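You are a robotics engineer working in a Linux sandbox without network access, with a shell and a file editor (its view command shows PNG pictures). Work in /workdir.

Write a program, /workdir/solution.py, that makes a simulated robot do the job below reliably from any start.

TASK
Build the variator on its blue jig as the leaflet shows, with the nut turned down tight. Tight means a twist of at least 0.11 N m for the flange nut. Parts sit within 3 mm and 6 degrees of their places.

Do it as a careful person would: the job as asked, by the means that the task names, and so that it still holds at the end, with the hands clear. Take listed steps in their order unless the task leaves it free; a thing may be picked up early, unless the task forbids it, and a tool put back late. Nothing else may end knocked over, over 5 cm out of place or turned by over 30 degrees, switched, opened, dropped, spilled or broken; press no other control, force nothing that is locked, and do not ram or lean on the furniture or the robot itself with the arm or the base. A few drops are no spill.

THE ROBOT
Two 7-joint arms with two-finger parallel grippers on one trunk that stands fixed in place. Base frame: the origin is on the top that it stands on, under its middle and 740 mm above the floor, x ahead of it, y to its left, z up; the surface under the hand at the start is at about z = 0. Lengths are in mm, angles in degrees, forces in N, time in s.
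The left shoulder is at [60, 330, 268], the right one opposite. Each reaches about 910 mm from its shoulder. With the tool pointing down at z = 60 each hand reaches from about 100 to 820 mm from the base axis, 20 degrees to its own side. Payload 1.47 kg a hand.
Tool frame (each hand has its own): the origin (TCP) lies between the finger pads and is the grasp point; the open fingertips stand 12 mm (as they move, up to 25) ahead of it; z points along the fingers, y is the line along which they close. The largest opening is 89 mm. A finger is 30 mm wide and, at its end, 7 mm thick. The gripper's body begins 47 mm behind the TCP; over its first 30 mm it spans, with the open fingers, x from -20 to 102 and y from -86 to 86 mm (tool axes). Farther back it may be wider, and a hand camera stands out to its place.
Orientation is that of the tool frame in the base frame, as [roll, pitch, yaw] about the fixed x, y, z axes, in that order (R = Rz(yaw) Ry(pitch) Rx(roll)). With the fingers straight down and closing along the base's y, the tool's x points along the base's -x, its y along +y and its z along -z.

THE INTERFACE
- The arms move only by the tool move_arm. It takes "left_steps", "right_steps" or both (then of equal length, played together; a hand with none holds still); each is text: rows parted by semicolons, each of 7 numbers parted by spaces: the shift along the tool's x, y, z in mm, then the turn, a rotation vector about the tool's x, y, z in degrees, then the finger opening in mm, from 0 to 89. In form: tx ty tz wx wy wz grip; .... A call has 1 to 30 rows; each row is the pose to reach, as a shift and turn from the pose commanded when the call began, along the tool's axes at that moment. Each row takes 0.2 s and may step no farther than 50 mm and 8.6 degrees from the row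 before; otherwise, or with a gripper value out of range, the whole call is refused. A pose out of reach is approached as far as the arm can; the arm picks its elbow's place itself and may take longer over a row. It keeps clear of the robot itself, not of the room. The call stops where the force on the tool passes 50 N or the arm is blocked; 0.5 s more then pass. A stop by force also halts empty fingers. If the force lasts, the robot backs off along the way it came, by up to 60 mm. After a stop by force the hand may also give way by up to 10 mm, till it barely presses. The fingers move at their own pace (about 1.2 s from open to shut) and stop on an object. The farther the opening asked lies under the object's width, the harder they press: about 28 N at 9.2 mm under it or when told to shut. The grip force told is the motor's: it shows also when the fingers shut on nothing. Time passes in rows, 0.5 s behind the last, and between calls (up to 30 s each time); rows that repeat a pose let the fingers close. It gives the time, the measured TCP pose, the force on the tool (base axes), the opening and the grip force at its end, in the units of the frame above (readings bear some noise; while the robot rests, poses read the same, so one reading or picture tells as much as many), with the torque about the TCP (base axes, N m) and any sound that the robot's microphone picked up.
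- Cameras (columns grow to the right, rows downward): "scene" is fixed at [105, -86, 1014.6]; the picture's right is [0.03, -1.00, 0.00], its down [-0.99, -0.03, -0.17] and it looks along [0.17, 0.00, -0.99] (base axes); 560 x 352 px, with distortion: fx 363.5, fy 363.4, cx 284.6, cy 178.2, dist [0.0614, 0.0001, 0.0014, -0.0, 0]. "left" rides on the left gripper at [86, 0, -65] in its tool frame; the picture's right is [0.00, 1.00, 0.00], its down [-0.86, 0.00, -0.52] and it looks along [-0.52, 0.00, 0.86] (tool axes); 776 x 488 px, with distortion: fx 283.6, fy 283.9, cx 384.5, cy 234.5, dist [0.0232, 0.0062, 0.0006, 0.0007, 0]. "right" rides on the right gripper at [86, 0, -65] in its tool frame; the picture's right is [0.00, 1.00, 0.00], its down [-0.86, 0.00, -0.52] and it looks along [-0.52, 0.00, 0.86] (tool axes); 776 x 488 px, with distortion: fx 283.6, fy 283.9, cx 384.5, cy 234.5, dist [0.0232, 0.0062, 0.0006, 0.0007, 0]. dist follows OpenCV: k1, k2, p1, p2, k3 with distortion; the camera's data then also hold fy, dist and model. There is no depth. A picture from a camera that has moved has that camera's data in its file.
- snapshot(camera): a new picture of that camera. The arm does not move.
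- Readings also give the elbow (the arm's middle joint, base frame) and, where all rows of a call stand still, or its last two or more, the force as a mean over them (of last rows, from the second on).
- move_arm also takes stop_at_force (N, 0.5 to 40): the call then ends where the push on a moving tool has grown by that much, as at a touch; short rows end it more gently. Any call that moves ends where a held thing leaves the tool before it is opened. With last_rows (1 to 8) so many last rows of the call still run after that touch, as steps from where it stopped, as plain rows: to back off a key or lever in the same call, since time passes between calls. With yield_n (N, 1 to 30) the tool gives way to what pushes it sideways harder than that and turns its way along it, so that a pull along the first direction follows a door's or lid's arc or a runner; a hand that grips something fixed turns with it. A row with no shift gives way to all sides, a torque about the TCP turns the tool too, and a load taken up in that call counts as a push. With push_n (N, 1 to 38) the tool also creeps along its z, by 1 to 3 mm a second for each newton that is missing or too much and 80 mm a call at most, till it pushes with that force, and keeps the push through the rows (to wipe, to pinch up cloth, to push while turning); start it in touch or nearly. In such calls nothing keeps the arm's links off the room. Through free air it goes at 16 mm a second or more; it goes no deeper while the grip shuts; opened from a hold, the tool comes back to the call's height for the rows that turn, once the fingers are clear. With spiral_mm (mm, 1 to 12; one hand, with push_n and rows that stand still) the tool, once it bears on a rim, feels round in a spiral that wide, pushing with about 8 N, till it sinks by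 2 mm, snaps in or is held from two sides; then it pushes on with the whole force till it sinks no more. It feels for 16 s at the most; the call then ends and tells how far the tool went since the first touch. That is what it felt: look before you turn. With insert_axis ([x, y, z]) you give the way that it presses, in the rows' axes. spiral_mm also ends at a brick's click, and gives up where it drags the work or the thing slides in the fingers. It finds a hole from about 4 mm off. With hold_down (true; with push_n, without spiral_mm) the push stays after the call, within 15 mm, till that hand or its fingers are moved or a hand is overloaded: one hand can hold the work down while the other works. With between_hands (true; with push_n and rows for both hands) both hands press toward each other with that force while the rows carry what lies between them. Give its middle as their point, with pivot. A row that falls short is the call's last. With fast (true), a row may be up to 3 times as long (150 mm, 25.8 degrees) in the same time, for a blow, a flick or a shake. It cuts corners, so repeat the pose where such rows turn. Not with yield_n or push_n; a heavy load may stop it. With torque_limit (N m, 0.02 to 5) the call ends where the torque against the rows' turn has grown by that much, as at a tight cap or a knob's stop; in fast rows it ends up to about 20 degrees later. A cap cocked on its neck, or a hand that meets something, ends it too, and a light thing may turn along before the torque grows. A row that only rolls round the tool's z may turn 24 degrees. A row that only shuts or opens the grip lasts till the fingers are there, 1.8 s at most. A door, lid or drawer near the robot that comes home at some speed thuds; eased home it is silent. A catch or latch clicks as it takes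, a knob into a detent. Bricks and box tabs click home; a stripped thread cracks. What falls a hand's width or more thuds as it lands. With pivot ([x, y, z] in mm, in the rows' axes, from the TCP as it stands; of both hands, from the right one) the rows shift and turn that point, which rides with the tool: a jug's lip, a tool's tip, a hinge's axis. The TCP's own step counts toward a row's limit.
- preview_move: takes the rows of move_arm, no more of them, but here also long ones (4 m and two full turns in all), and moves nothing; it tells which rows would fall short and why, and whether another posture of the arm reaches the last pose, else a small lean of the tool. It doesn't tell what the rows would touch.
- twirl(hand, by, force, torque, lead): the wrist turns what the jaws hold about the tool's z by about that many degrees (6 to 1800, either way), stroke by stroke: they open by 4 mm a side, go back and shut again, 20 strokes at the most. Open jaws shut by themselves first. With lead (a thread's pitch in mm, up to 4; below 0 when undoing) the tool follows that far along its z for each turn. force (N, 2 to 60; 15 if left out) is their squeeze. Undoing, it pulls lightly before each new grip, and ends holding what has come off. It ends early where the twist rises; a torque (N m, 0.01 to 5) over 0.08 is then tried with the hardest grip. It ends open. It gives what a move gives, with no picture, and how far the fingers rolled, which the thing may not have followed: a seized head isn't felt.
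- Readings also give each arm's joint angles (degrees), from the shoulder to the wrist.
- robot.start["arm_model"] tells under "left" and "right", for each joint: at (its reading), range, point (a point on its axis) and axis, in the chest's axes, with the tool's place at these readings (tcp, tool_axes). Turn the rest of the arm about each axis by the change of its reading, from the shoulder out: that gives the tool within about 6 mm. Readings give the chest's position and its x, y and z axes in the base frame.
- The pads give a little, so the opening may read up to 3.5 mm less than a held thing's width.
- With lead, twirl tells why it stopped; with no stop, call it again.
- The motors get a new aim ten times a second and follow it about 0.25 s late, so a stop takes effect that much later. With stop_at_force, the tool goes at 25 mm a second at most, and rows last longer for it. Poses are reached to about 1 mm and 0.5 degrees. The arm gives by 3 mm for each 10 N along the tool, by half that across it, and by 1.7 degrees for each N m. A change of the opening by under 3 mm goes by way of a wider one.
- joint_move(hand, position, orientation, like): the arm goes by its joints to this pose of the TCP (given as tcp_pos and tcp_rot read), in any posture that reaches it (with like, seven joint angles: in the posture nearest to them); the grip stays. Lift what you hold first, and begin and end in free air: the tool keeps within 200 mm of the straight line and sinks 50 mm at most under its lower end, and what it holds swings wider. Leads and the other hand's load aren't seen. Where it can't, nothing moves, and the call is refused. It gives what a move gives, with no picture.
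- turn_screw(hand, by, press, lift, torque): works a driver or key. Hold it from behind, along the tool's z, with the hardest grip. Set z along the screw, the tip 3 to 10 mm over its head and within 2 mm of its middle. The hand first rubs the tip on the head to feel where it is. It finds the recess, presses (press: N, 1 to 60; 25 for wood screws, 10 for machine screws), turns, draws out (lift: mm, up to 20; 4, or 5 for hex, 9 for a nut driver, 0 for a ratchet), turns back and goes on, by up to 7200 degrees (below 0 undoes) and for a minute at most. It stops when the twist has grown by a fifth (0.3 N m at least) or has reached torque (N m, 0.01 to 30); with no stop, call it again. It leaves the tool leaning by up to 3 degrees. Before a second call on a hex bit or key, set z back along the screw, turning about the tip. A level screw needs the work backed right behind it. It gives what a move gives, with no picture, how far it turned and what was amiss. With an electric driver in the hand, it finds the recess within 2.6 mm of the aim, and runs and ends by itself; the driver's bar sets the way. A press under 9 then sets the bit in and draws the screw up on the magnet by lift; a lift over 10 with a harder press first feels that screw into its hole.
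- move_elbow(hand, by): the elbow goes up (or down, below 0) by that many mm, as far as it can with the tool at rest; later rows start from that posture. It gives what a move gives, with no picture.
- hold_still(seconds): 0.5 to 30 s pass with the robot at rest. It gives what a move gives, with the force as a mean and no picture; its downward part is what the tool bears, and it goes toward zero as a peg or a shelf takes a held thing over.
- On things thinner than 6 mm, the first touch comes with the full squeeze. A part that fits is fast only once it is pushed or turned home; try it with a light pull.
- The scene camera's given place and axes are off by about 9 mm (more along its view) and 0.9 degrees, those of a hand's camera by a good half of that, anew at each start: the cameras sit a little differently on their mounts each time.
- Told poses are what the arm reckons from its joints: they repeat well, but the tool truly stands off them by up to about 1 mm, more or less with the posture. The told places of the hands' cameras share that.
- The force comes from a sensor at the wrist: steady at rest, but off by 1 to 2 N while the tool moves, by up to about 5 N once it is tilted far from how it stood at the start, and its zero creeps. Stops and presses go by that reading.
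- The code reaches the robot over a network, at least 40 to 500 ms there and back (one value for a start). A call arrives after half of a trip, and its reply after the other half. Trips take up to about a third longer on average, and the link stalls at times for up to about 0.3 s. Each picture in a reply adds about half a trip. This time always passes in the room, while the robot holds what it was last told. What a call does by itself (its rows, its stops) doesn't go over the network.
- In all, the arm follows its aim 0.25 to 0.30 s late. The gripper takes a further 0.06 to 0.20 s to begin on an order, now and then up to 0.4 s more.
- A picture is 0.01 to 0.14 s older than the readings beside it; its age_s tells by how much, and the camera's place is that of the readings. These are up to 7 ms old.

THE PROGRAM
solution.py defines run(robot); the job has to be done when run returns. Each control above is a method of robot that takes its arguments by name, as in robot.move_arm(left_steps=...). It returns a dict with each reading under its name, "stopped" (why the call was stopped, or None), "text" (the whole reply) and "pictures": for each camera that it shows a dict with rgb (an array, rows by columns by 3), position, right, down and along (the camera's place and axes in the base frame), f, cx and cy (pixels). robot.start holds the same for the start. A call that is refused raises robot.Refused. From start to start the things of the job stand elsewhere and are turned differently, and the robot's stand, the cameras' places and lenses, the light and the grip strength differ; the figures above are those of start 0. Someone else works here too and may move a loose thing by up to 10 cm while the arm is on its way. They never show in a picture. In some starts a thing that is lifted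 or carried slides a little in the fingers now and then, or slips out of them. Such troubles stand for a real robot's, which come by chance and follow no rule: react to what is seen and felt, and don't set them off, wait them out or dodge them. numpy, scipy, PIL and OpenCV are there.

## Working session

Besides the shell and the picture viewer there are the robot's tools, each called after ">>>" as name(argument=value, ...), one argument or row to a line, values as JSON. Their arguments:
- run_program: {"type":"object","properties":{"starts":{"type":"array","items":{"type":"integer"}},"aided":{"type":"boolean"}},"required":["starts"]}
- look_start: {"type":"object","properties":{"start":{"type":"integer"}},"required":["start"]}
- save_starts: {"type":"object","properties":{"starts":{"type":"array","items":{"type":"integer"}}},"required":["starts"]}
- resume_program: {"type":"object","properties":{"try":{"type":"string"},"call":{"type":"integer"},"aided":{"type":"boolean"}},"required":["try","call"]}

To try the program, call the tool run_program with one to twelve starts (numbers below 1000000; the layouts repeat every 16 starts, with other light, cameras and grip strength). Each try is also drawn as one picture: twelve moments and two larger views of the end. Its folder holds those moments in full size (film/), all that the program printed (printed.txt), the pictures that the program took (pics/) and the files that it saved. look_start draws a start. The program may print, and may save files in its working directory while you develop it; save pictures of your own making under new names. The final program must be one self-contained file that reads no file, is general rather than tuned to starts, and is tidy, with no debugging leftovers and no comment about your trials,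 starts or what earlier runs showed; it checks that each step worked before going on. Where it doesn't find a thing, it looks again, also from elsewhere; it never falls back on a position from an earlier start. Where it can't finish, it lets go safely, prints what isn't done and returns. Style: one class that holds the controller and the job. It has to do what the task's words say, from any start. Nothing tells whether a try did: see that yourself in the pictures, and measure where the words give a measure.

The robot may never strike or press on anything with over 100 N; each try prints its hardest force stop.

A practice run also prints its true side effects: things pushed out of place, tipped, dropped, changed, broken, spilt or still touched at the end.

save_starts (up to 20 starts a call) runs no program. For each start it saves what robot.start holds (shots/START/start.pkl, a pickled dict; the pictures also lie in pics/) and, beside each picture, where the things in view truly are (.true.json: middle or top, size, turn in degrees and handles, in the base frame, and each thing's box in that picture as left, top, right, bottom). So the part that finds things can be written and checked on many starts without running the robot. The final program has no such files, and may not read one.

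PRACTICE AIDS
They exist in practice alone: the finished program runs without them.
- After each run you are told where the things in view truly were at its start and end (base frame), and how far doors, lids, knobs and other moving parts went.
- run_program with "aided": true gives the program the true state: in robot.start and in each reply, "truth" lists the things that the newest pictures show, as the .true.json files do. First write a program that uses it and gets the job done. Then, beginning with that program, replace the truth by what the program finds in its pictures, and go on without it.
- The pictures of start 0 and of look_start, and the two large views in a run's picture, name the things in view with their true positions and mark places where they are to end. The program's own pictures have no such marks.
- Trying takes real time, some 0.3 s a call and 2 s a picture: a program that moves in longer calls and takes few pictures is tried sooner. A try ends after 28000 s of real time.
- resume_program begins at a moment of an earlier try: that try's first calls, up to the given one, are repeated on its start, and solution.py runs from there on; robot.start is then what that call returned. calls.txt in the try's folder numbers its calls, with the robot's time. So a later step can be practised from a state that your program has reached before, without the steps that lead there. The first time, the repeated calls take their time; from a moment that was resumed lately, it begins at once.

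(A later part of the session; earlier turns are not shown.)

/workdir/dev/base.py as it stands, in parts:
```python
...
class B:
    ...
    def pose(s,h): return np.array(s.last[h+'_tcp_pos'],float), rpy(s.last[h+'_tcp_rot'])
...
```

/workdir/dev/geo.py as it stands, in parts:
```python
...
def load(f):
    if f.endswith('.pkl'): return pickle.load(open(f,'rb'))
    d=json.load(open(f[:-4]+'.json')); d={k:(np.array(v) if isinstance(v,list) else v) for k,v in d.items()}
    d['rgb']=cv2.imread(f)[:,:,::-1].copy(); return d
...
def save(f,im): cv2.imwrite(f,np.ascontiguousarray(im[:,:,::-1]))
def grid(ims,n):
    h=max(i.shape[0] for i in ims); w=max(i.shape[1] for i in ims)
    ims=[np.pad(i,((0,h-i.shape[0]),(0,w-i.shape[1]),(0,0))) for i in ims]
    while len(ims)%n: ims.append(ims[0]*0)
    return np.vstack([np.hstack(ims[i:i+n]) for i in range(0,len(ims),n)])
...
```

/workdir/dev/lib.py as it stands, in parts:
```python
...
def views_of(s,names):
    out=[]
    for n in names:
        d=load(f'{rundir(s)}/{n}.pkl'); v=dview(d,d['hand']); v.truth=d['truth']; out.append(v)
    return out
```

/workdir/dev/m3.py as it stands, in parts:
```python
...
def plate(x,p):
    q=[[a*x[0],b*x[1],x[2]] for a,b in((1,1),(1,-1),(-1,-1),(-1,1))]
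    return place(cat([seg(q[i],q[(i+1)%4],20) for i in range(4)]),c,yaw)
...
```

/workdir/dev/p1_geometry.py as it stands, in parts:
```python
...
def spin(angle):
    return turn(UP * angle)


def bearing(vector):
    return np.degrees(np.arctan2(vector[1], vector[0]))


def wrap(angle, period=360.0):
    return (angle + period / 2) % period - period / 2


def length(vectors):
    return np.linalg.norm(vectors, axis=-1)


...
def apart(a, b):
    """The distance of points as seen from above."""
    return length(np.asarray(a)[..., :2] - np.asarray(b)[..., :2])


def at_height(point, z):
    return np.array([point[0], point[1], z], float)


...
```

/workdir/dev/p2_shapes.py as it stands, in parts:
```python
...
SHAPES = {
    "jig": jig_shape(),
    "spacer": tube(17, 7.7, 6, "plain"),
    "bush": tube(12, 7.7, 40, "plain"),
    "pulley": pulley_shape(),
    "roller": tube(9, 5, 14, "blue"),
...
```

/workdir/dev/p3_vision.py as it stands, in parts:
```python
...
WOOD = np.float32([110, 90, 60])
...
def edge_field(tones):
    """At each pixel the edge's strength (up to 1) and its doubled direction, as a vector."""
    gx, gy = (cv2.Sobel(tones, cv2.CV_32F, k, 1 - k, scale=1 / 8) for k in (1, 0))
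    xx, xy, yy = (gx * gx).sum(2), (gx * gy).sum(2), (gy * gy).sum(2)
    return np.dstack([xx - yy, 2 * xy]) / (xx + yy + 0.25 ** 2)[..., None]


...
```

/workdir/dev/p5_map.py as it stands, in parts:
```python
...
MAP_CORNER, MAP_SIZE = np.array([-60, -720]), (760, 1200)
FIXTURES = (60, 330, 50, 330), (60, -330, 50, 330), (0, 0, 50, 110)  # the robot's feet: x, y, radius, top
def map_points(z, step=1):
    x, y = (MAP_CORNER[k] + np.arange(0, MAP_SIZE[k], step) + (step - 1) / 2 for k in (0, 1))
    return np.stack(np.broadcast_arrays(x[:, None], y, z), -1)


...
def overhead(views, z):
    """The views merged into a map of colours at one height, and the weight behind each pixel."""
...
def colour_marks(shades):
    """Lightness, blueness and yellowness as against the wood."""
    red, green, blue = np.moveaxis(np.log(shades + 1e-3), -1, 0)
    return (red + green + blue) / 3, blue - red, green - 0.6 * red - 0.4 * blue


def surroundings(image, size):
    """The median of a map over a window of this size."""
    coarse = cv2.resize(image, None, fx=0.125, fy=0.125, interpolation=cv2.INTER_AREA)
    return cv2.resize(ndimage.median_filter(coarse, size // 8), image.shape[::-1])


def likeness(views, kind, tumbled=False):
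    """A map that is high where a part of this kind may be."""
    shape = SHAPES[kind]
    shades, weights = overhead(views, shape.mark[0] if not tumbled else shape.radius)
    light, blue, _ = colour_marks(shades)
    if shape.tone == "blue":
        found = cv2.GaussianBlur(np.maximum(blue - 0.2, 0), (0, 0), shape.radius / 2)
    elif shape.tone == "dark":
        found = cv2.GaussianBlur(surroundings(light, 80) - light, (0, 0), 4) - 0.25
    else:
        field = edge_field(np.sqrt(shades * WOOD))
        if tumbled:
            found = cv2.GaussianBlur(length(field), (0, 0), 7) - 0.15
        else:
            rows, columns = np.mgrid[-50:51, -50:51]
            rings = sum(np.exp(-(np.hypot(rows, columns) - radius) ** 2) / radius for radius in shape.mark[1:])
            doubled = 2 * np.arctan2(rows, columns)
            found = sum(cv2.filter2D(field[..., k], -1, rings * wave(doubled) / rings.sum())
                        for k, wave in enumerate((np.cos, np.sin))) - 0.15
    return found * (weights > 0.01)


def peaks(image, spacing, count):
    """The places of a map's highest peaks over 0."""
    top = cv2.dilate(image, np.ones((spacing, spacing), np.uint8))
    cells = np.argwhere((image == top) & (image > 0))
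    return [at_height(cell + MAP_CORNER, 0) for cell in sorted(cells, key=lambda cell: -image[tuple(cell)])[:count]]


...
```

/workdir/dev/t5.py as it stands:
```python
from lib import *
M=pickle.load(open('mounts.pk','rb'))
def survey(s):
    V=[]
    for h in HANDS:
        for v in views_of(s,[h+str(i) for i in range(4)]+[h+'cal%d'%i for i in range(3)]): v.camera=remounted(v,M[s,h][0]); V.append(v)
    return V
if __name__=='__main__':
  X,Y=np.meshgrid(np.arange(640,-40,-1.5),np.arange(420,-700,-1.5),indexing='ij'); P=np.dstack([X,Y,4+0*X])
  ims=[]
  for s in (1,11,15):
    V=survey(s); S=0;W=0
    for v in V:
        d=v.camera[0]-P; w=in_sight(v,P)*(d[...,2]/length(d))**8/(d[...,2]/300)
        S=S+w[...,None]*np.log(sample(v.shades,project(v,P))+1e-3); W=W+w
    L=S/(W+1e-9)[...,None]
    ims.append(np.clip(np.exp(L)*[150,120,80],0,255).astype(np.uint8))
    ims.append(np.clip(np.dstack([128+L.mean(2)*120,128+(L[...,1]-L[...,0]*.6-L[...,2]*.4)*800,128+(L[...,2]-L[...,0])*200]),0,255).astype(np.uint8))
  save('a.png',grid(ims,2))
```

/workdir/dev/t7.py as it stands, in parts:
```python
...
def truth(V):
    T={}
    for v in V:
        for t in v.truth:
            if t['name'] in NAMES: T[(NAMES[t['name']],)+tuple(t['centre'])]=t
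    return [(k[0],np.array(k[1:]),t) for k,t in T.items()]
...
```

View /workdir/dev/a.png

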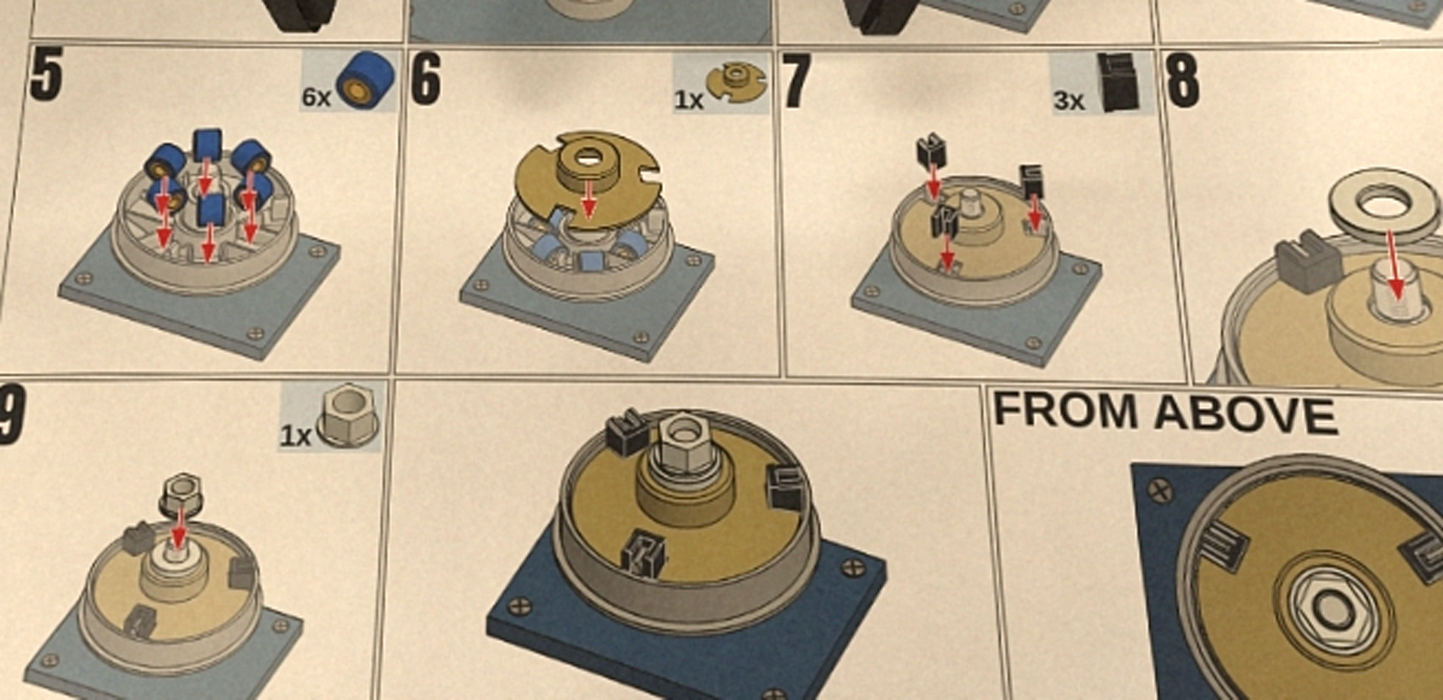

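```bash
cd /workdir; cat dev/e5.py; cat runs/005_start0/printed.txt | cut -c1-220 | head -90
```

```text
def run(robot):
    b=B(robot); K={h:Kin(robot.start,h) for h in('left','right')}
    def jm(h,p,R,q=None):
        q=K[h].plan(p,R) if q is None else q; t=b.last['t']
        try: b.last=robot.joint_move(hand=h,position=[float(x) for x in p],orientation=[float(x) for x in Rot.from_matrix(R).as_euler('xyz',degrees=True)],like=[float(x) for x in q])
        except robot.Refused as e: print('REFUSED',h,p,q.round(1),e); return False
        if b.last['stopped']: print(b.last['stopped'])
        return True
    jm('left',[330,400,330],down(160))
    jm('right',[380,-300,260],down(-90))
    i=0
    for p,y in (([400,-280],-90),([400,-60],-90),([330,-220],-180),([300,-60],-150)):
        jm('right',p+[215],down(y)); b.snap('right','sv%d'%i); i+=1
    jm('right',[400,-340,380],down(-170))
    for p,y in (([400,170],90),([400,-60],90),([280,-60],90),([300,120],150)):
        jm('left',p+[215],down(y)); b.snap('left','sv%d'%i); i+=1
    b.snap('scene','scene')
    jm('left',[330,30,300],down(180,35)); b.snap('left','post')
jm left [300, 400, 300] [-16.3 -46.2   0.  142.7  -0.   83.5 -16.3] [-16.2, -46.1, -0.1, 142.8, 0.0, 83.4, -16.3] [ 0.1  0.1 -0.6] 3.3 None
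jm right [300, -145, 200] [ 37.6 -31.9   0.  150.8   0.   61.1  -2.3] [37.8, -32.1, -0.3, 150.9, 0.0, 61.0, -2.3] [0. 0. 0.] 3.8 None
jm right [300, -145, 130] [  37.6  -24.8    0.   158.2    0.    46.6 -142.3] [38.4, -24.8, -0.9, 158.2, -0.4, 46.6, -142.2] [ 0.3 -0.2  0.1] 3.8 None
jm right [300, -145, 130] [ 37.6 -24.8   0.  158.2   0.   46.6 -82.3] [36.5, -24.7, 1.1, 158.2, 0.7, 46.6, -82.9] [ 0.2 -0.1 -0.3] 2.2 None
jm right [300, -145, 130] [ 37.6 -24.8   0.  158.2   0.   46.6  97.7] [35.4, -24.8, 2.2, 158.2, 1.3, 46.4, 96.8] [ 0.6  0.  -0.2] 4.6 None
jm right [300, -145, 130] [ 37.6 -24.8   0.  158.2   0.   46.6 157.7] [36.1, -24.7, 1.7, 158.2, 0.7, 46.4, 157.1] [ 0.4  0.1 -0.4] 2.2 None
jm right [300, -145, 130] [ 37.6 -24.8   0.  158.2   0.   46.6  -2.3] [37.3, -24.7, 0.2, 158.1, 0.3, 46.6, -2.9] [0.4 0.  0.1] 4.2 None
right go [ 300 -145  130] err [-0.3 -0.5  0.1] [-0.05  0.09  0.2 ] F [0.3, -0.1, 0.0] w 88.7 0.1 t 70.0 None []
[50.2, -25.4, -13.1, 158.1, -7.7, 47.1, -76.6] [18.0, -398.9, 555.0]
right go [ 300 -145  130] err [-0.3  0.2  0.8] [-0.  -0.1 -0.1] F [0.2, -0.3, 0.0] w 88.7 0.0 t 72.8 None []
[60.4, -26.9, -23.6, 157.8, -14.2, 47.9, -131.2] [34.1, -417.9, 551.2]
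right go [ 300 -145  130] err [ 0.2  0.6 -0.8] [-0.14  0.01 -0.1 ] F [0.4, 0.0, -0.3] w 88.7 0.1 t 77.5 None []
[35.8, -24.5, 2.0, 158.1, 1.0, 46.5, -3.0] [-1.0, -371.9, 556.1]
right go [ 300 -145  130] err [-0.1 -0.3  0.3] [-0.14  0.04  0.1 ] F [0.1, 0.2, -0.1] w 88.7 0.1 t 81.2 None []
[18.9, -26.1, 19.6, 157.9, 11.4, 47.5, 88.7] [-26.0, -341.1, 553.0]
right go [ 300 -145  130] err [-0.2 -0.2 -0.1] [ 0.21 -0.24 -0.2 ] F [0.1, 0.1, -0.2] w 88.7 0.1 t 83.9 None []
[7.4, -28.7, 31.4, 157.8, 19.5, 48.6, 142.7] [-44.1, -315.9, 547.0]
right go [ 300 -145  130] err [ 0.4 -0.1  0. ] [0.09 0.21 0.2 ] F [0.0, -0.2, 0.1] w 88.7 0.0 t 89.1 None []
[36.5, -24.6, 1.0, 158.1, 0.8, 46.6, -3.3] [-0.1, -373.1, 556.0]
pv right [160, -352, 28] right hand would fall short: row 1 (row 1: joint 2, 4 at its end (1 is at the shoulder); short by 101.0 mm and 14.0 degrees; no clear posture reaches the last pose from here; it does with the too
pv right [160, -352, 28] right hand would fall short: row 1 (row 1: joint 2, 4 at its end (1 is at the shoulder); short by 101.0 mm and 19.0 degrees; no clear posture reaches the last pose from here)
pv right [148, -252, 28] right hand would fall short: row 1 (row 1: joint 2, 4 at its end (1 is at the shoulder); short by 56.0 mm and 10.0 degrees; no clear posture reaches the last pose from here)
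pv right [148, -252, 28] right hand would fall short: row 1 (row 1: joint 4 at its end (1 is at the shoulder); short by 58.0 mm and 13.0 degrees; no clear posture reaches the last pose from here; it does with the tool tu
pv right [10, -176, 28] right hand would fall short: row 1 (row 1: joint 2, 4 at its end (1 is at the shoulder); short by 88.0 mm and 12.0 degrees; another posture of the arm reaches the last pose)
pv right [10, -176, 28] right hand would fall short: row 1 (row 1: joint 2, 4 at its end (1 is at the shoulder); short by 78.0 mm and 12.0 degrees; another posture of the arm reaches the last pose)
pv right [189, -299, 28] right hand would fall short: row 1 (row 1: joint 4 at its end (1 is at the shoulder); short by 51.0 mm and 10.0 degrees; another posture of the arm reaches the last pose)
pv right [189, -299, 28] right hand would fall short: row 1 (row 1: joint 4 at its end (1 is at the shoulder); short by 55.0 mm and 12.0 degrees; no clear posture reaches the last pose from here)
pv right [227, -406, 28] every row is in reach
pv right [227, -406, 28] every row is in reach
pv right [61, -94, 28] every row is in reach
pv right [61, -94, 28] every row is in reach
pv right [105, 14, 28] every row is in reach
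pv right [105, 14, 28] right hand would fall short: row 1 (row 1: the arm would meet the robot's body; short by 16.0 mm and 3.0 degrees; no clear posture reaches the last pose from here; it does with the tool turned by [
pv right [86, 188, 28] right hand would fall short: row 1 (row 1: the arm would meet the other arm; short by 36.0 mm and 3.0 degrees; no clear posture reaches the last pose from here; it does with the tool turned by [15.
pv right [86, 188, 28] right hand would fall short: row 1 (row 1: the arm would meet the other arm; short by 36.0 mm and 4.0 degrees; no clear posture reaches the last pose from here; it does with the tool turned by [21.
```

```bash
cd /workdir; grep -v '^pv\|^jm\|^\[' runs/005_start0/printed.txt | cut -c1-170 | sed -n 7,80p; cat dev/base.py dev/e4.py
```

```text
import numpy as np, cv2, pickle
from scipy.spatial.transform import Rotation as Rot

def rpy(a): return Rot.from_euler('xyz', a, degrees=True).as_matrix()
def rv(v): return Rot.from_rotvec(np.asarray(v,float), degrees=True).as_matrix()
def down(yaw, lean=0.0):
    # yaw: heading that the camera looks toward; lean: tool z tilts toward the heading
    return rv([0,0,yaw]) @ rv([0,-lean,0]) @ np.diag([-1.,1,-1])

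class B:
    def __init__(s, robot):
        s.r=robot; s.last=robot.start; s.grip={h:robot.start[h+'_grip_width'] for h in ('left','right')}
        s.n=0
    def pose(s,h): return np.array(s.last[h+'_tcp_pos'],float), rpy(s.last[h+'_tcp_rot'])
    def rows(s,h,p,R,grip,step=40,astep=8,hold=1):
        p0,R0=s.pose(h)
        d=R0.T@(np.array(p,float)-p0); w=Rot.from_matrix(R0.T@R).as_rotvec(degrees=True)
        n=int(max(1,np.ceil(np.linalg.norm(d)/step),np.ceil(np.linalg.norm(w)/astep)))
        return [list(d*k/n)+list(w*k/n)+[grip] for k in list(range(1,n+1))+[n]*hold]
    def go(s,h,p,R=None,grip=None,step=40,astep=8,hold=1,**kw):
        if grip is None: grip=min(89,s.grip[h])
        s.grip[h]=grip
        if R is None: R=s.pose(h)[1]
        while True:
            rows=s.rows(h,p,R,grip,step,astep,hold)
            s.last=s.r.move_arm(**{h+'_steps':'; '.join(' '.join('%.3f'%x for x in r) for r in rows[:30])},**kw)
            if len(rows)<=30 or s.last['stopped']: break
        q,Q=s.pose(h)
        print(h,'go',np.round(p,1),'err',np.round(q-p,2),np.round(Rot.from_matrix(Q@R.T).as_rotvec(degrees=True),2),'F',s.last[h+'_wrist_force'],'w',s.last[h+'_grip_width'],s.last[h+'_finger_force'],'t',s.last['t'],s.last['stopped'],list(s.last.get('pictures',{})))
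        return s.last
    def snap(s,c,name=None):
        r=s.r.snapshot(camera=c)
        p=r['pictures'][c]
        s.n+=1
        d=dict(p); d['tcp']={h:(s.last[h+'_tcp_pos'],s.last[h+'_tcp_rot']) for h in('left','right')}; d['truth']=r.get('truth')
        pickle.dump(d,open('%s.pkl'%(name or 'snap%03d'%s.n),'wb'))
        return p
    def cam_to(s,h,c,R,**kw):
        return s.go(h,np.array(c)-R@np.array([86,0,-65.]),R,**kw)
def run(robot):
    b=B(robot); K={h:Kin(robot.start,h) for h in('left','right')}
    def jm(h,p,R,q=None):
        q=K[h].plan(p,R) if q is None else q; t=b.last['t']
        try: b.last=robot.joint_move(hand=h,position=[float(x) for x in p],orientation=[float(x) for x in Rot.from_matrix(R).as_euler('xyz',degrees=True)],like=[float(x) for x in q])
        except robot.Refused as e: print('REFUSED',h,p,q.round(1),e); return False
        print('jm',h,p,q.round(1),b.last[h+'_joint angles'],(b.pose(h)[0]-p).round(1),round(b.last['t']-t,1),b.last['stopped']); return True
    jm('left',[300,400,300],down(180))
    jm('right',[300,-145,200],down(-140))
    for y in (0,-60,-240,-300,-140): jm('right',[300,-145,130],down(y))
    log=[]
    rs=np.random.RandomState(0); acc=np.zeros(3)
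    for i in range(40):
        t=rs.uniform(-1.5,1.5,3); d=t-acc; acc=t
        b.last=robot.move_arm(right_steps='%f %f %f 0 0 0 89'%tuple(d))
        log.append((t,b.last['right_tcp_pos'],b.last['right_tcp_rot'],b.last['right_joint angles']))
    pickle.dump(log,open('log.pk','wb'))
    for y in (-60,0,-140,-240,-300,-140):
        b.go('right',[300,-145,130],down(y),astep=23) if False else b.go('right',[300,-145,130],down(y)); print(b.last['right_joint angles'],b.last['right_elbow'])
    def pv(h,p,R,g=30):
        p0,R0=b.pose(h); d=R0.T@(np.array(p,float)-p0); w=Rot.from_matrix(R0.T@R).as_rotvec(degrees=True)
        print('pv',h,p,robot.preview_move(**{h+'_steps':' '.join('%.2f'%x for x in list(d)+list(w)+[g])})['text'])
    for p in ([160,-352],[148,-252],[10,-176],[189,-299],[227,-406],[61,-94],[105,14],[86,188]):
        for y in (-180,-90): pv('right',p+[28],down(y))
```

```bash
cd /workdir; python - <<'E'
import pickle,numpy as np
from scipy.spatial.transform import Rotation as Rot
np.set_printoptions(suppress=True,precision=2,linewidth=190)
L=pickle.load(open('runs/005_start0/log.pk','rb'))
R=Rot.from_euler('xyz',L[0][2],degrees=True).as_matrix()
c=np.array([R@l[0] for l in L]); m=np.array([l[1] for l in L]); e=m-c; e-=e.mean(0)
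dc=np.diff(c,axis=0); dm=np.diff(m,axis=0)
for i in range(25): print(dc[i],dm[i],e[i+1])
print(e.std(0))
E
```

```text
[-0.57  0.66 -0.13] [0. 0. 0.] [ 0.49 -0.36  0.54]
[ 0.65 -1.28 -0.96] [ 0.  -1.  -1.2] [-0.16 -0.08  0.3 ]
[-0.31  0.12  1.31] [0.1 0.  1.2] [ 0.25 -0.21  0.19]
[0.69 0.04 1.37] [ 0.  -0.1  0.8] [-0.44 -0.35 -0.38]
[-2.86  1.16 -2.28] [-1.9  1.1 -2.1] [ 0.52 -0.41 -0.2 ]
[ 3.23 -0.62 -0.45] [3.4 0.  0.1] [0.69 0.21 0.34]
[-0.74  0.98  0.6 ] [-1.6  1.1 -0.1] [-0.17  0.33 -0.36]
[-1.22 -1.73  1.91] [-0.8 -2.2  2.1] [ 0.25 -0.14 -0.17]
[ 1.67  1.87 -0.81] [ 1.1  2.4 -0.1] [-0.32  0.39  0.55]
[-1.08 -1.89 -0.13] [-0.6 -1.9 -1.2] [ 0.16  0.38 -0.53]
[-0.76  2.32 -0.48] [-1.2  1.9  0. ] [-0.28 -0.04 -0.05]
[ 1.25 -1.29 -0.98] [ 1.4 -1.1 -1.5] [-0.14  0.15 -0.56]
[-0.33  0.72  1.52] [0.1 0.9 2.5] [0.3  0.33 0.41]
[-0.54  0.72 -0.69] [-1.   0.1 -1.3] [-0.16 -0.29 -0.2 ]
[ 0.23 -0.4   1.61] [ 0.  -0.2  2. ] [-0.39 -0.09  0.19]
[-0.52 -1.03 -1.33] [ 0.1 -0.8 -1.1] [0.23 0.14 0.41]
[ 1.49 -1.2   1.4 ] [ 1.  -1.2  1.3] [-0.26  0.14  0.31]
[-2.13  1.46 -1.64] [-1.8  1.2 -2. ] [ 0.07 -0.12 -0.04]
[ 0.69 -0.62  1.22] [ 1.  -0.2  0.8] [ 0.37  0.3  -0.46]
[-0.91  0.64 -1.23] [-1.2  0.1 -1.1] [ 0.08 -0.24 -0.33]
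[ 0.12 -0.24  0.86] [0.  0.1 1.1] [-0.04  0.1  -0.09]
[ 1.37  1.55 -1.41] [ 1.6  1.2 -1.6] [ 0.19 -0.25 -0.29]
[ 0.03 -3.42  1.1 ] [-0.2 -3.4  1.3] [-0.05 -0.23 -0.09]
[ 1.31  2.55 -0.81] [ 1.1  2.4 -1.2] [-0.25 -0.38 -0.48]
[-2.77 -1.07  1.86] [-2.3 -0.2  2.2] [ 0.22  0.49 -0.14]
[0.29 0.27 0.34]
```

```bash
cd /workdir; python - <<'E'
import pickle,numpy as np
from scipy.spatial.transform import Rotation as Rot
np.set_printoptions(suppress=True,precision=2,linewidth=190)
L=pickle.load(open('runs/005_start0/log.pk','rb'))
R=Rot.from_euler('xyz',L[0][2],degrees=True).as_matrix()
c=np.array([R@l[0] for l in L]); m=np.array([l[1] for l in L]); e=m-c-[300,-145,130]
print(e.mean(0), e[:20].mean(0), e[20:].mean(0))
for l in L[:12]: print(l[3],l[2])
E
grep -n -i "stop\|force" runs/004_start0/printed.txt | cut -c1-420 | head -12
```

```text
[-0.04  0.1  -0.  ] [0.   0.13 0.03] [-0.09  0.07 -0.04]
[37.3, -24.7, 0.2, 158.1, 0.3, 46.6, -2.8] [-179.8, 0.0, 40.0]
[37.3, -24.7, 0.2, 158.1, 0.3, 46.6, -2.8] [-179.8, 0.0, 40.0]
[37.2, -24.6, 0.1, 158.3, 0.3, 46.4, -2.9] [-179.8, 0.1, 40.0]
[37.2, -24.7, 0.1, 158.2, 0.3, 46.6, -2.9] [-179.8, 0.0, 40.0]
[37.2, -24.9, 0.1, 158.1, 0.3, 46.8, -2.9] [-179.8, 0.0, 40.0]
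[37.4, -24.8, 0.4, 158.4, 0.4, 46.4, -2.6] [-179.8, 0.0, 40.1]
[37.2, -24.2, 0.1, 158.0, 0.3, 46.3, -2.9] [-179.8, 0.1, 40.0]
[37.3, -24.3, 0.3, 158.1, 0.4, 46.3, -2.7] [-179.8, 0.0, 40.1]
[37.2, -25.0, 0.2, 158.2, 0.3, 46.9, -2.9] [-179.8, 0.0, 40.0]
[37.3, -24.4, 0.4, 157.8, 0.4, 46.7, -2.7] [-179.8, 0.1, 40.1]
[37.2, -24.8, 0.2, 158.2, 0.3, 46.5, -2.9] [-179.8, 0.0, 40.0]
[37.4, -24.6, 0.5, 158.2, 0.5, 46.5, -2.6] [-179.8, 0.0, 40.1]
5:right go [ 200 -160    5] err [0.8 0.  7.3] [ 0.22 -0.01 -0.1 ] F [-0.2, 0.5, 1.2] w 88.7 0.1 t 14.4 stopped in row 9 (right hand): the force on the tool changed by as much as was asked; the commanded pose now lies on the row's line, as far along as the tool got []
7:right go [ 200 -160    5] err [ 0.5  0.4 13.8] [-0.14 -0.04 -0.1 ] F [0.1, -0.2, 1.2] w 69.9 0.3 t 18.4 stopped in row 6 (right hand): the force on the tool changed by as much as was asked; the commanded pose now lies on the row's line, as far along as the tool got []
9:right go [ 200 -160    5] err [-0.1 -0.1 18. ] [-0.14 -0.04 -0.1 ] F [0.5, 0.4, 0.8] w 50.0 0.4 t 22.1 stopped in row 5 (right hand): the force on the tool changed by as much as was asked; the commanded pose now lies on the row's line, as far along as the tool got []
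11:right go [ 200 -160    5] err [-0.4 -0.7 19.3] [ 0.22 -0.01  0.4 ] F [-0.2, -0.1, 1.4] w 40.1 0.1 t 25.7 stopped in row 4 (right hand): the force on the tool changed by as much as was asked; the commanded pose now lies on the row's line, as far along as the tool got []
13:right go [ 200 -160    5] err [ 0.8  1.  20.1] [-0.14 -0.04 -0.1 ] F [0.2, 0.2, 0.1] w 30.0 0.1 t 29.3 stopped in row 4 (right hand): the force on the tool changed by as much as was asked; the commanded pose now lies on the row's line, as far along as the tool got []
15:right go [ 200 -160    5] err [-0.6 -0.7 20.5] [ 0.22 -0.01 -0.1 ] F [0.0, -0.2, 1.1] w 19.9 0.0 t 32.8 stopped in row 4 (right hand): the force on the tool changed by as much as was asked; the commanded pose now lies on the row's line, as far along as the tool got []
17:right go [ 200 -160    5] err [ 0.4  0.7 20.4] [-0.22  0.01 -0.1 ] F [0.2, 0.3, 0.5] w 12.0 0.1 t 36.4 stopped in row 4 (right hand): the force on the tool changed by as much as was asked; the commanded pose now lies on the row's line, as far along as the tool got []
19:right go [ 200 -160    5] err [-0.4 -0.5 19.9] [0.14 0.04 0.2 ] F [0.3, -0.1, 0.5] w 6.1 0.0 t 39.9 stopped in row 4 (right hand): the force on the tool changed by as much as was asked; the commanded pose now lies on the row's line, as far along as the tool got []
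21:right go [ 200 -160    5] err [ 1.   1.1 19.5] [ 0.05  0.09 -0.4 ] F [0.3, 0.2, 0.3] w 0.0 22.2 t 43.6 stopped in row 5 (right hand): the force on the tool changed by as much as was asked; the commanded pose now lies on the row's line, as far along as the tool got []
25:left_wrist_force: [-0.3, -0.1, 0.4]
28:left_finger_force: 0.0
33:right_wrist_force: [0.3, 0.2, 0.3]
```

```bash
cd /workdir/dev; cat > t10.py <<'E'
from t7 import *
import sys
ims=[]
for s in map(int,sys.argv[1:]):
    V=survey(s); O,W=overhead(V,0); L,U,Y=colour_marks(cv2.GaussianBlur(O,(0,0),1.5)); L0=L-surroundings(L,160)
    a=np.clip(O**0.8*[150,120,80],0,255); b=np.clip(np.dstack([128+L0*150,128+Y*1200,128+U*300]),0,255)
    for im in (a,b): ims.append(cv2.resize((im*(W>0.003)[...,None])[::-1,::-1].astype(np.uint8),None,fx=0.6,fy=0.6,interpolation=cv2.INTER_AREA))
save('a.png',grid(ims,2))
E
python t10.py 1 5 7
```

```text
(no output)
```

View /workdir/dev/a.png

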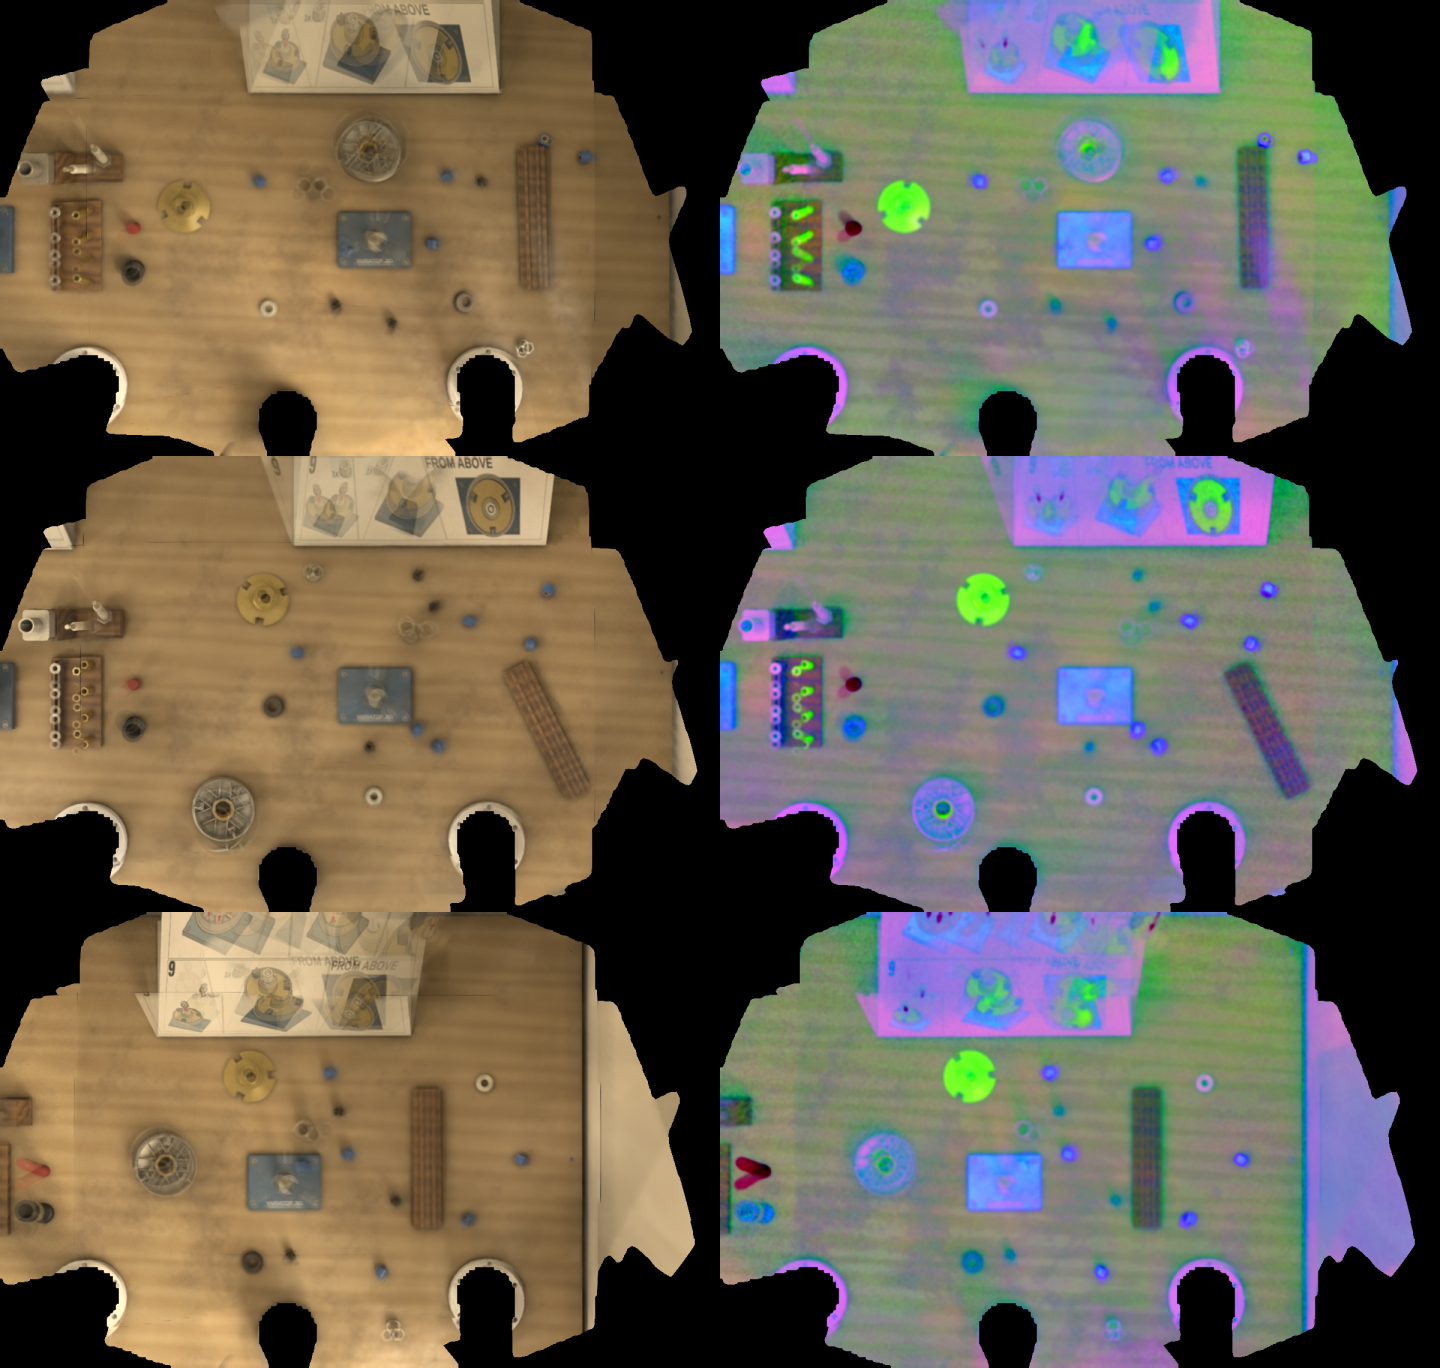

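```bash
cd /workdir/dev; python - <<'E'
s=open('p5_map.py').read()
s=s[:s.index('def likeness(')]
s+='''def patches(mask, size):
    """The patches of a mask that are at least so wide, each as a block 15 mm high."""
    mask = cv2.morphologyEx(np.uint8(mask), cv2.MORPH_CLOSE, np.ones((5, 5), np.uint8))
    mask = cv2.morphologyEx(mask, cv2.MORPH_OPEN, cv2.getStructuringElement(cv2.MORPH_ELLIPSE, (size, size)))
    blocks = []
    for outline in cv2.findContours(mask.T.copy(), cv2.RETR_EXTERNAL, cv2.CHAIN_APPROX_SIMPLE)[0]:
        centre, sides, angle = cv2.minAreaRect(outline)
        angle += 90 * (sides[0] > sides[1])
        blocks.append(Record(centre=at_height(centre + MAP_CORNER, 0), axes=spin(wrap(angle, 180)),
                             half=np.sort(sides) / 2, radius=0, top=15))
    return blocks


def blue_plates(views):
    """The poses of the blue plates that are as large as the jig's, the nearest first."""
    shades, _ = overhead(views, 8)
    plates = patches(colour_marks(cv2.GaussianBlur(shades, (0, 0), 2))[1] > 0.35, 25)
    plates = [plate for plate in plates if (abs(plate.half - [45, 60]) < 16).all()]
    return sorted([(plate.centre, plate.axes) for plate in plates], key=lambda pose: length(pose[0]))


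def read_room(views, room):
    """The room with the wall at the table's right edge, the leaflet's foot and the larger things on the table."""
    shades, weights = overhead(views, 0)
    light, blue, yellow = colour_marks(cv2.GaussianBlur(shades, (0, 0), 1.5))
    x, y, _ = np.moveaxis(map_points(0), -1, 0)
    seen = weights > 0.001
    strip = seen & (x > 150) & (x < 450)
    wood = (strip & (blue < 0.15)).sum(0) > np.maximum(0.6 * strip.sum(0), 20)
    wall = y[0, ndimage.binary_opening(wood, np.ones(15)).argmax()]
    paper = seen & (blue > 0.2) & (light > 0) & (x > 400) & (y > wall + 20) & (y < 320)
    paper = ndimage.binary_opening(paper, np.ones((5, 150)))
    leaflet = room.leaflet
    if paper.any():
        front = x[paper].min()
        foot = y[paper & (x < front + 12)]
        leaflet = front, foot.min(), foot.max()
    odd = (yellow - surroundings(yellow, 200) < -0.022) | (light - surroundings(light, 200) < -0.25)
    odd &= seen & (y > wall + 20) & (x < leaflet[0])
    return Record(wall=wall, leaflet=leaflet, clutter=patches(odd, 25))


def on_table(room, points):
    """Which points lie where a part can lie."""
    x, y = points[..., 0], points[..., 1]
    front, right, left = room.leaflet
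    free = (y > room.wall + 8) & ((x < front - 3) | (y < right - 40) | (y > left + 40))
    for *centre, radius, _ in FIXTURES:
        free &= apart(points, centre) > radius + 15
    return free


def likeness(views, kind, tumbled=False):
    """A map that is high where a part of this kind may be."""
    shape = SHAPES[kind]
    shades, weights = overhead(views, shape.mark[0] if not tumbled else shape.radius)
    light, blue, _ = colour_marks(shades)
    if shape.tone == "blue":
        found = cv2.GaussianBlur(np.maximum(blue - 0.2, 0), (0, 0), shape.radius / 2)
    elif shape.tone == "dark":
        found = cv2.GaussianBlur(surroundings(light, 80) - light, (0, 0), 4) - 0.25
    else:
        field = edge_field(np.sqrt(shades * WOOD))
        if tumbled:
            found = cv2.GaussianBlur(length(field), (0, 0), 7) - 0.15
        else:
            rows, columns = np.mgrid[-50:51, -50:51]
            rings = sum(np.exp(-(np.hypot(rows, columns) - radius) ** 2) / radius for radius in shape.mark[1:])
            doubled = 2 * np.arctan2(rows, columns)
            found = sum(cv2.filter2D(field[..., k], -1, rings * wave(doubled) / rings.sum())
                        for k, wave in enumerate((np.cos, np.sin))) - 0.15
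    return found * (weights > 0.01)


'''
o=open('p5_map.py').read()
s+=o[o.index('def peaks('):]
open('p5_map.py','w').write(s)
E
cat > t11.py <<'E'
from t7 import *
M=pickle.load(open('mounts.pk','rb'))
for s in range(16):
    V=survey(s); T=truth(V); t=time.time()
    r=read_room(V,Record(leaflet=(485,-1000,1000)))
    U=views_of(s,['right%d'%i for i in range(4)]); P=blue_plates(U); j=M[s,'right'][1][0]
    L=[c for k,c,_ in T if k=='leaflet']; b=[(c,tt['yaw']) for k,c,tt in T if k=='batten'][0]
    print(s,'wall',r.wall-round(j[1]),'leaf',np.array(r.leaflet), L[0][:2]-[91,0] if L else '', 'jig',[((p[0]-j)[:2].round(),round(bearing(p[1][:,0]))) for p in P],round(time.time()-t,1))
    for c in r.clutter:
        near=min(T,key=lambda t:apart(t[1],c.centre))
        if apart(c.centre,j)>40 and c.centre[1]<j[1]+370: print('     ',c.centre[:2].round(),c.half.round(),round(bearing(c.axes[:,0])),near[0],(c.centre-near[1])[:2].round(),near[2]['yaw'])
E
python t11.py
```

```text
0 wall -493.0 leaf [ 546. -392.   33.] [ 549. -179.] jig [(array([-1.,  1.]), 0)] 1.3
      [233. -12.] [16. 16.] 11 roller [-3.  2.] 68.0
      [473. -46.] [13. 16.] 0 roller [4. 0.] -96.0
      [196. -74.] [16. 17.] -79 roller [-6. -1.] -58.0
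      [ 454. -106.] [14. 16.] -27 roller [4. 2.] -166.0
      [ 155. -112.] [14. 15.] 0 guide [1. 1.] 63.0
      [ 310. -189.] [21. 35.] -35 roller [ 5. 47.] -65.0
      [ 503. -220.] [21. 22.] 0 spacer [ 2. -2.] -85.0
      [ 236. -255.] [15. 17.] 45 roller [ 1. -3.] 58.0
      [ 343. -383.] [ 30. 123.] -90 batten [ 3. -3.] -90.0
1 wall -493.0 leaf [ 546. -352.   65.] [ 548. -145.] jig [(array([-1., -0.]), 0)] 1.2
      [398.  46.] [12. 14.] 0 roller [ 0. -0.] 178.0
      [25. 49.] [33. 47.] -90 washer [-161.   17.] 110.0
      [ 295. -241.] [14. 17.] -11 roller [ 0. -0.] 97.0
      [ 407. -266.] [13. 13.] -90 roller [1. 0.] 134.0
      [ 347. -408.] [ 32. 132.] 88 batten [10.  2.] -88.0
2 wall -494.0 leaf [ 531. -271.  155.] [535. -58.] jig [(array([ 8., -2.]), 1)] 1.4
      [163. 148.] [19. 20.] -45 spacer [-0.  0.] 108.0
      [308. -87.] [19. 29.] -23 roller [47. 74.] -10.0
      [ 333. -200.] [13. 16.] 45 roller [-0. -2.] -4.0
      [ 338. -282.] [ 31. 124.] -90 batten [-2. -2.] -90.0
3 wall -496.0 leaf [ 513. -212.  217.] [518.   2.] jig [(array([ 1., -1.]), 0)] 1.4
      [266. 184.] [20. 22.] -90 spacer [0. 1.] -95.0
      [476.  20.] [14. 15.] 0 roller [4. 0.] 25.0
      [446. -69.] [12. 15.] 0 guide [ 2. -2.] -159.0
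      [ 390. -187.] [13. 14.] 27 roller [ 1. -2.] 40.0
      [ 186. -192.] [12. 12.] -90 roller [-3. -2.] 173.0
      [ 340. -284.] [ 30. 124.] -90 batten [ 0. -4.] -90.0
4 wall -497.0 leaf [ 546. -256.  169.]  jig [(array([-2., -1.]), 0)] 1.4
      [346.  86.] [20. 22.] 0 spacer [ 1. -2.] 46.0
      [166. -58.] [14. 16.] -90 roller [-4. -0.] 48.0
      [ 263. -193.] [14. 17.] 45 roller [ 1. -6.] -155.0
      [ 340. -284.] [ 30. 126.] -90 batten [ 0. -4.] -90.0
5 wall -495.0 leaf [ 551. -432.   -8.] [ 552. -220.] jig [(array([-1., -5.]), 0)] 1.5
      [111. 108.] [12. 14.] -90 pulley [-4. -2.] 173.0
      [284.  22.] [20. 20.] -90 spacer [ 2. -2.] -137.0
      [372. -17.] [12. 15.] 0 roller [ 2. -1.] 70.0
      [ 311. -184.] [18. 30.] -29 roller [67. 29.] -5.0
      [ 447. -244.] [12. 13.] 63 guide [ 1. -2.] 97.0
      [ 219. -252.] [15. 16.] -45 roller [ 2. -4.] 28.0
      [ 387. -408.] [13. 14.] 0 roller [ 2. -4.] 158.0
      [ 244. -435.] [ 31. 124.] -64 batten [ 1. -5.] -64.0
6 wall -496.0 leaf [ 499. -302.  122.] [503. -90.] jig [(array([ 0., -2.]), 0), (array([406., 140.]), -10)] 1.4
      [ 29. 182.] [15. 22.] 0 pulley [-57.  -6.] -128.0
      [296.  28.] [14. 16.] 0 roller [-0.  2.] -29.0
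      [211.  26.] [15. 15.] 27 roller [-1.  2.] -21.0
      [118. -46.] [20. 22.] -90 spacer [ 0. -2.] 131.0
      [ 245. -152.] [18. 20.] -90 roller [15. -0.] -140.0
      [ 292. -333.] [ 30. 124.] 89 batten [ 2. -3.] -90.0
7 wall -499.0 leaf [ 492. -205.  221.] [498.   5.] jig [(array([6., 2.]), 0)] 1.4
      [275. 214.] [21. 40.] 60 pulley [-7. 10.] -152.0
      [115.  59.] [23. 25.] -79 spacer [-3.  1.] 12.0
      [59. 22.] [13. 15.] 0 spacer [-59. -36.] 12.0
      [289. -26.] [14. 17.] -27 roller [11.  2.] -81.0
      [431. -70.] [13. 14.] 0 roller [1. 0.] 138.0
      [ 291. -232.] [ 35. 123.] 89 batten [ 1. -2.] -90.0
      [ 188. -301.] [13. 14.] 0 roller [-1. -2.] -7.0
8 wall -496.0 leaf [ 551. -253.  171.]  jig [(array([-0.,  2.]), 0)] 1.2
      [100.  98.] [13. 14.] -90 pulley [-6. -1.] 83.0
      [158.  77.] [19. 35.] -12 pulley [ 52. -22.] 83.0
      [413. -21.] [19. 20.] 27 spacer [ 2. -1.] 15.0
      [478. -68.] [12. 13.] 0 guide [ 4. -2.] -80.0
      [ 52. -95.] [16. 20.] 79 roller [-9. -1.] -126.0
      [ 485. -101.] [15. 17.] 63 roller [ 3. -1.] -132.0
      [  38. -155.] [17. 22.] -63 roller [-6. -3.] 92.0
      [ 339. -285.] [ 31. 125.] -90 batten [-1. -5.] -90.0
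      [ 410. -350.] [13. 14.] 0 roller [ 1. -4.] -29.0
9 wall -494.0 leaf [ 533. -130.  186.] [541. -27.] jig [(array([ 1., -3.]), 0)] 1.2
      [182. 134.] [12. 12.] -90 pulley [1. 0.] 143.0
      [214.  86.] [15. 32.] -58 pulley [ 33. -48.] 143.0
      [498.  15.] [13. 13.] -90 guide [3. 1.] -165.0
      [181. -11.] [13. 14.] 45 roller [-1. -1.] 5.0
      [404. -28.] [12. 14.] 0 roller [2. 0.] 33.0
      [451. -36.] [14. 14.] 0 roller [3. 2.] -50.0
      [393. -92.] [13. 14.] 0 roller [ 2. -2.] -141.0
      [311. -83.] [20. 34.] -42 nut [ 1. 60.] 73.0
      [ 196. -159.] [21. 23.] -90 spacer [2. 1.] -118.0
      [ 341. -283.] [ 31. 125.] 90 batten [ 1. -3.] -90.0
      [ 132. -353.] [12. 12.] -90 guide [-28.  -1.] 61.0
      [ 159. -353.] [12. 13.] 45 guide [-1. -1.] 61.0
10 wall -494.0 leaf [ 545. -256.  166.]  jig [(array([-2.,  1.]), 0)] 1.2
      [255.  92.] [15. 16.] 27 roller [-1.  2.] 22.0
      [320.  97.] [21. 21.] -90 spacer [ 0. -1.] -31.0
      [508.  30.] [12. 16.] -90 guide [6. 2.] -177.0
      [191. -40.] [14. 16.] -90 roller [-4.  0.] -48.0
      [382. -76.] [13. 14.] 0 roller [ 1. -0.] -4.0
      [ 396. -172.] [12. 12.] 0 roller [ 0. -2.] 166.0
      [ 258. -208.] [14. 16.] 0 roller [-0. -4.] -105.0
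      [ 340. -283.] [ 31. 124.] -90 batten [ 0. -3.] -90.0
11 wall -496.0 leaf [ 544. -256.  166.]  jig [(array([-1., -2.]), 0)] 1.3
      [183. 176.] [12. 13.] -45 pulley [1. 4.] -115.0
      [192. -68.] [13. 15.] -90 roller [-5.  0.] 114.0
      [313. -83.] [23. 38.] -47 nut [40. 57.] 176.0
      [ 131. -108.] [13. 19.] -90 roller [1. 2.] 179.0
      [ 395. -103.] [20. 21.] 45 spacer [ 1. -1.] 42.0
      [ 495. -120.] [14. 16.] 0 roller [ 4. -2.] -4.0
      [ 323. -221.] [13. 15.] 27 roller [ 0. -2.] 48.0
      [ 341. -283.] [ 31. 125.] 89 batten [ 1. -3.] -90.0
12 wall -494.0 leaf [ 526. -137.  292.] [528.  73.] jig [(array([ 0., -2.]), 0)] 1.5
      [293. 263.] [12. 12.] -90 pulley [-1.  2.] -174.0
      [343. 219.] [14. 16.] -45 pulley [ 49. -42.] -174.0
      [281. 200.] [12. 12.] -90 pulley [-13. -61.] -174.0
      [250.  63.] [13. 14.] -90 roller [0. 3.] 138.0
      [480.   0.] [14. 15.] 0 roller [ 4. -1.] 58.0
      [386. -57.] [12. 15.] 0 roller [ 2. -1.] -180.0
      [315. -83.] [22. 38.] -48 roller [  2. -58.] -40.0
      [ 235. -180.] [20. 21.] -90 spacer [ 2. -2.] 93.0
      [ 342. -285.] [ 31. 126.] 89 batten [ 2. -5.] -90.0
13 wall -497.0 leaf [ 494. -204.  222.] [498.   5.] jig [(array([1., 4.]), 0), (array([416.,  17.]), 0)] 1.3
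      [114.  34.] [13. 15.] 63 roller [-5. -0.] 33.0
      [195. -86.] [12. 12.] 0 guide [ 1. -4.] 103.0
      [100. -98.] [13. 14.] -90 roller [-4.  1.] -145.0
      [ 172. -120.] [15. 18.] -45 roller [-1. -0.] -23.0
      [ 244. -137.] [19. 21.] 45 spacer [-0. -2.] 137.0
      [ 354. -162.] [13. 13.] -90 roller [-1.  0.] -108.0
      [ 410. -167.] [13. 14.] 0 roller [0. 0.] -138.0
      [ 290. -238.] [ 31. 124.] 86 batten [ 1. -4.] -94.0
14 wall -496.0 leaf [ 545. -254.  167.]  jig [(array([ 1., -4.]), 0)] 1.4
      [108. 172.] [34. 40.] -77 pulley [-14.   5.] 4.0
      [51. 37.] [13. 14.] 0 pulley [ -71. -130.] 4.0
      [ 286. -203.] [20. 21.] -45 spacer [ 3. -0.] 119.0
      [ 322. -281.] [ 30. 142.] -90 batten [-18.  -1.] -90.0
15 wall -496.0 leaf [ 526. -246.  104.]  jig [(array([1., 1.]), 0)] 1.4
      [287. 203.] [18. 35.] 71 pulley [-4.  4.] -13.0
      [432. -88.] [14. 16.] 0 roller [ 3. -2.] -136.0
      [  87. -121.] [20. 22.] -90 spacer [0. 1.] -35.0
      [ 315. -265.] [ 50. 122.] 85 batten [1. 8.] -90.0
```

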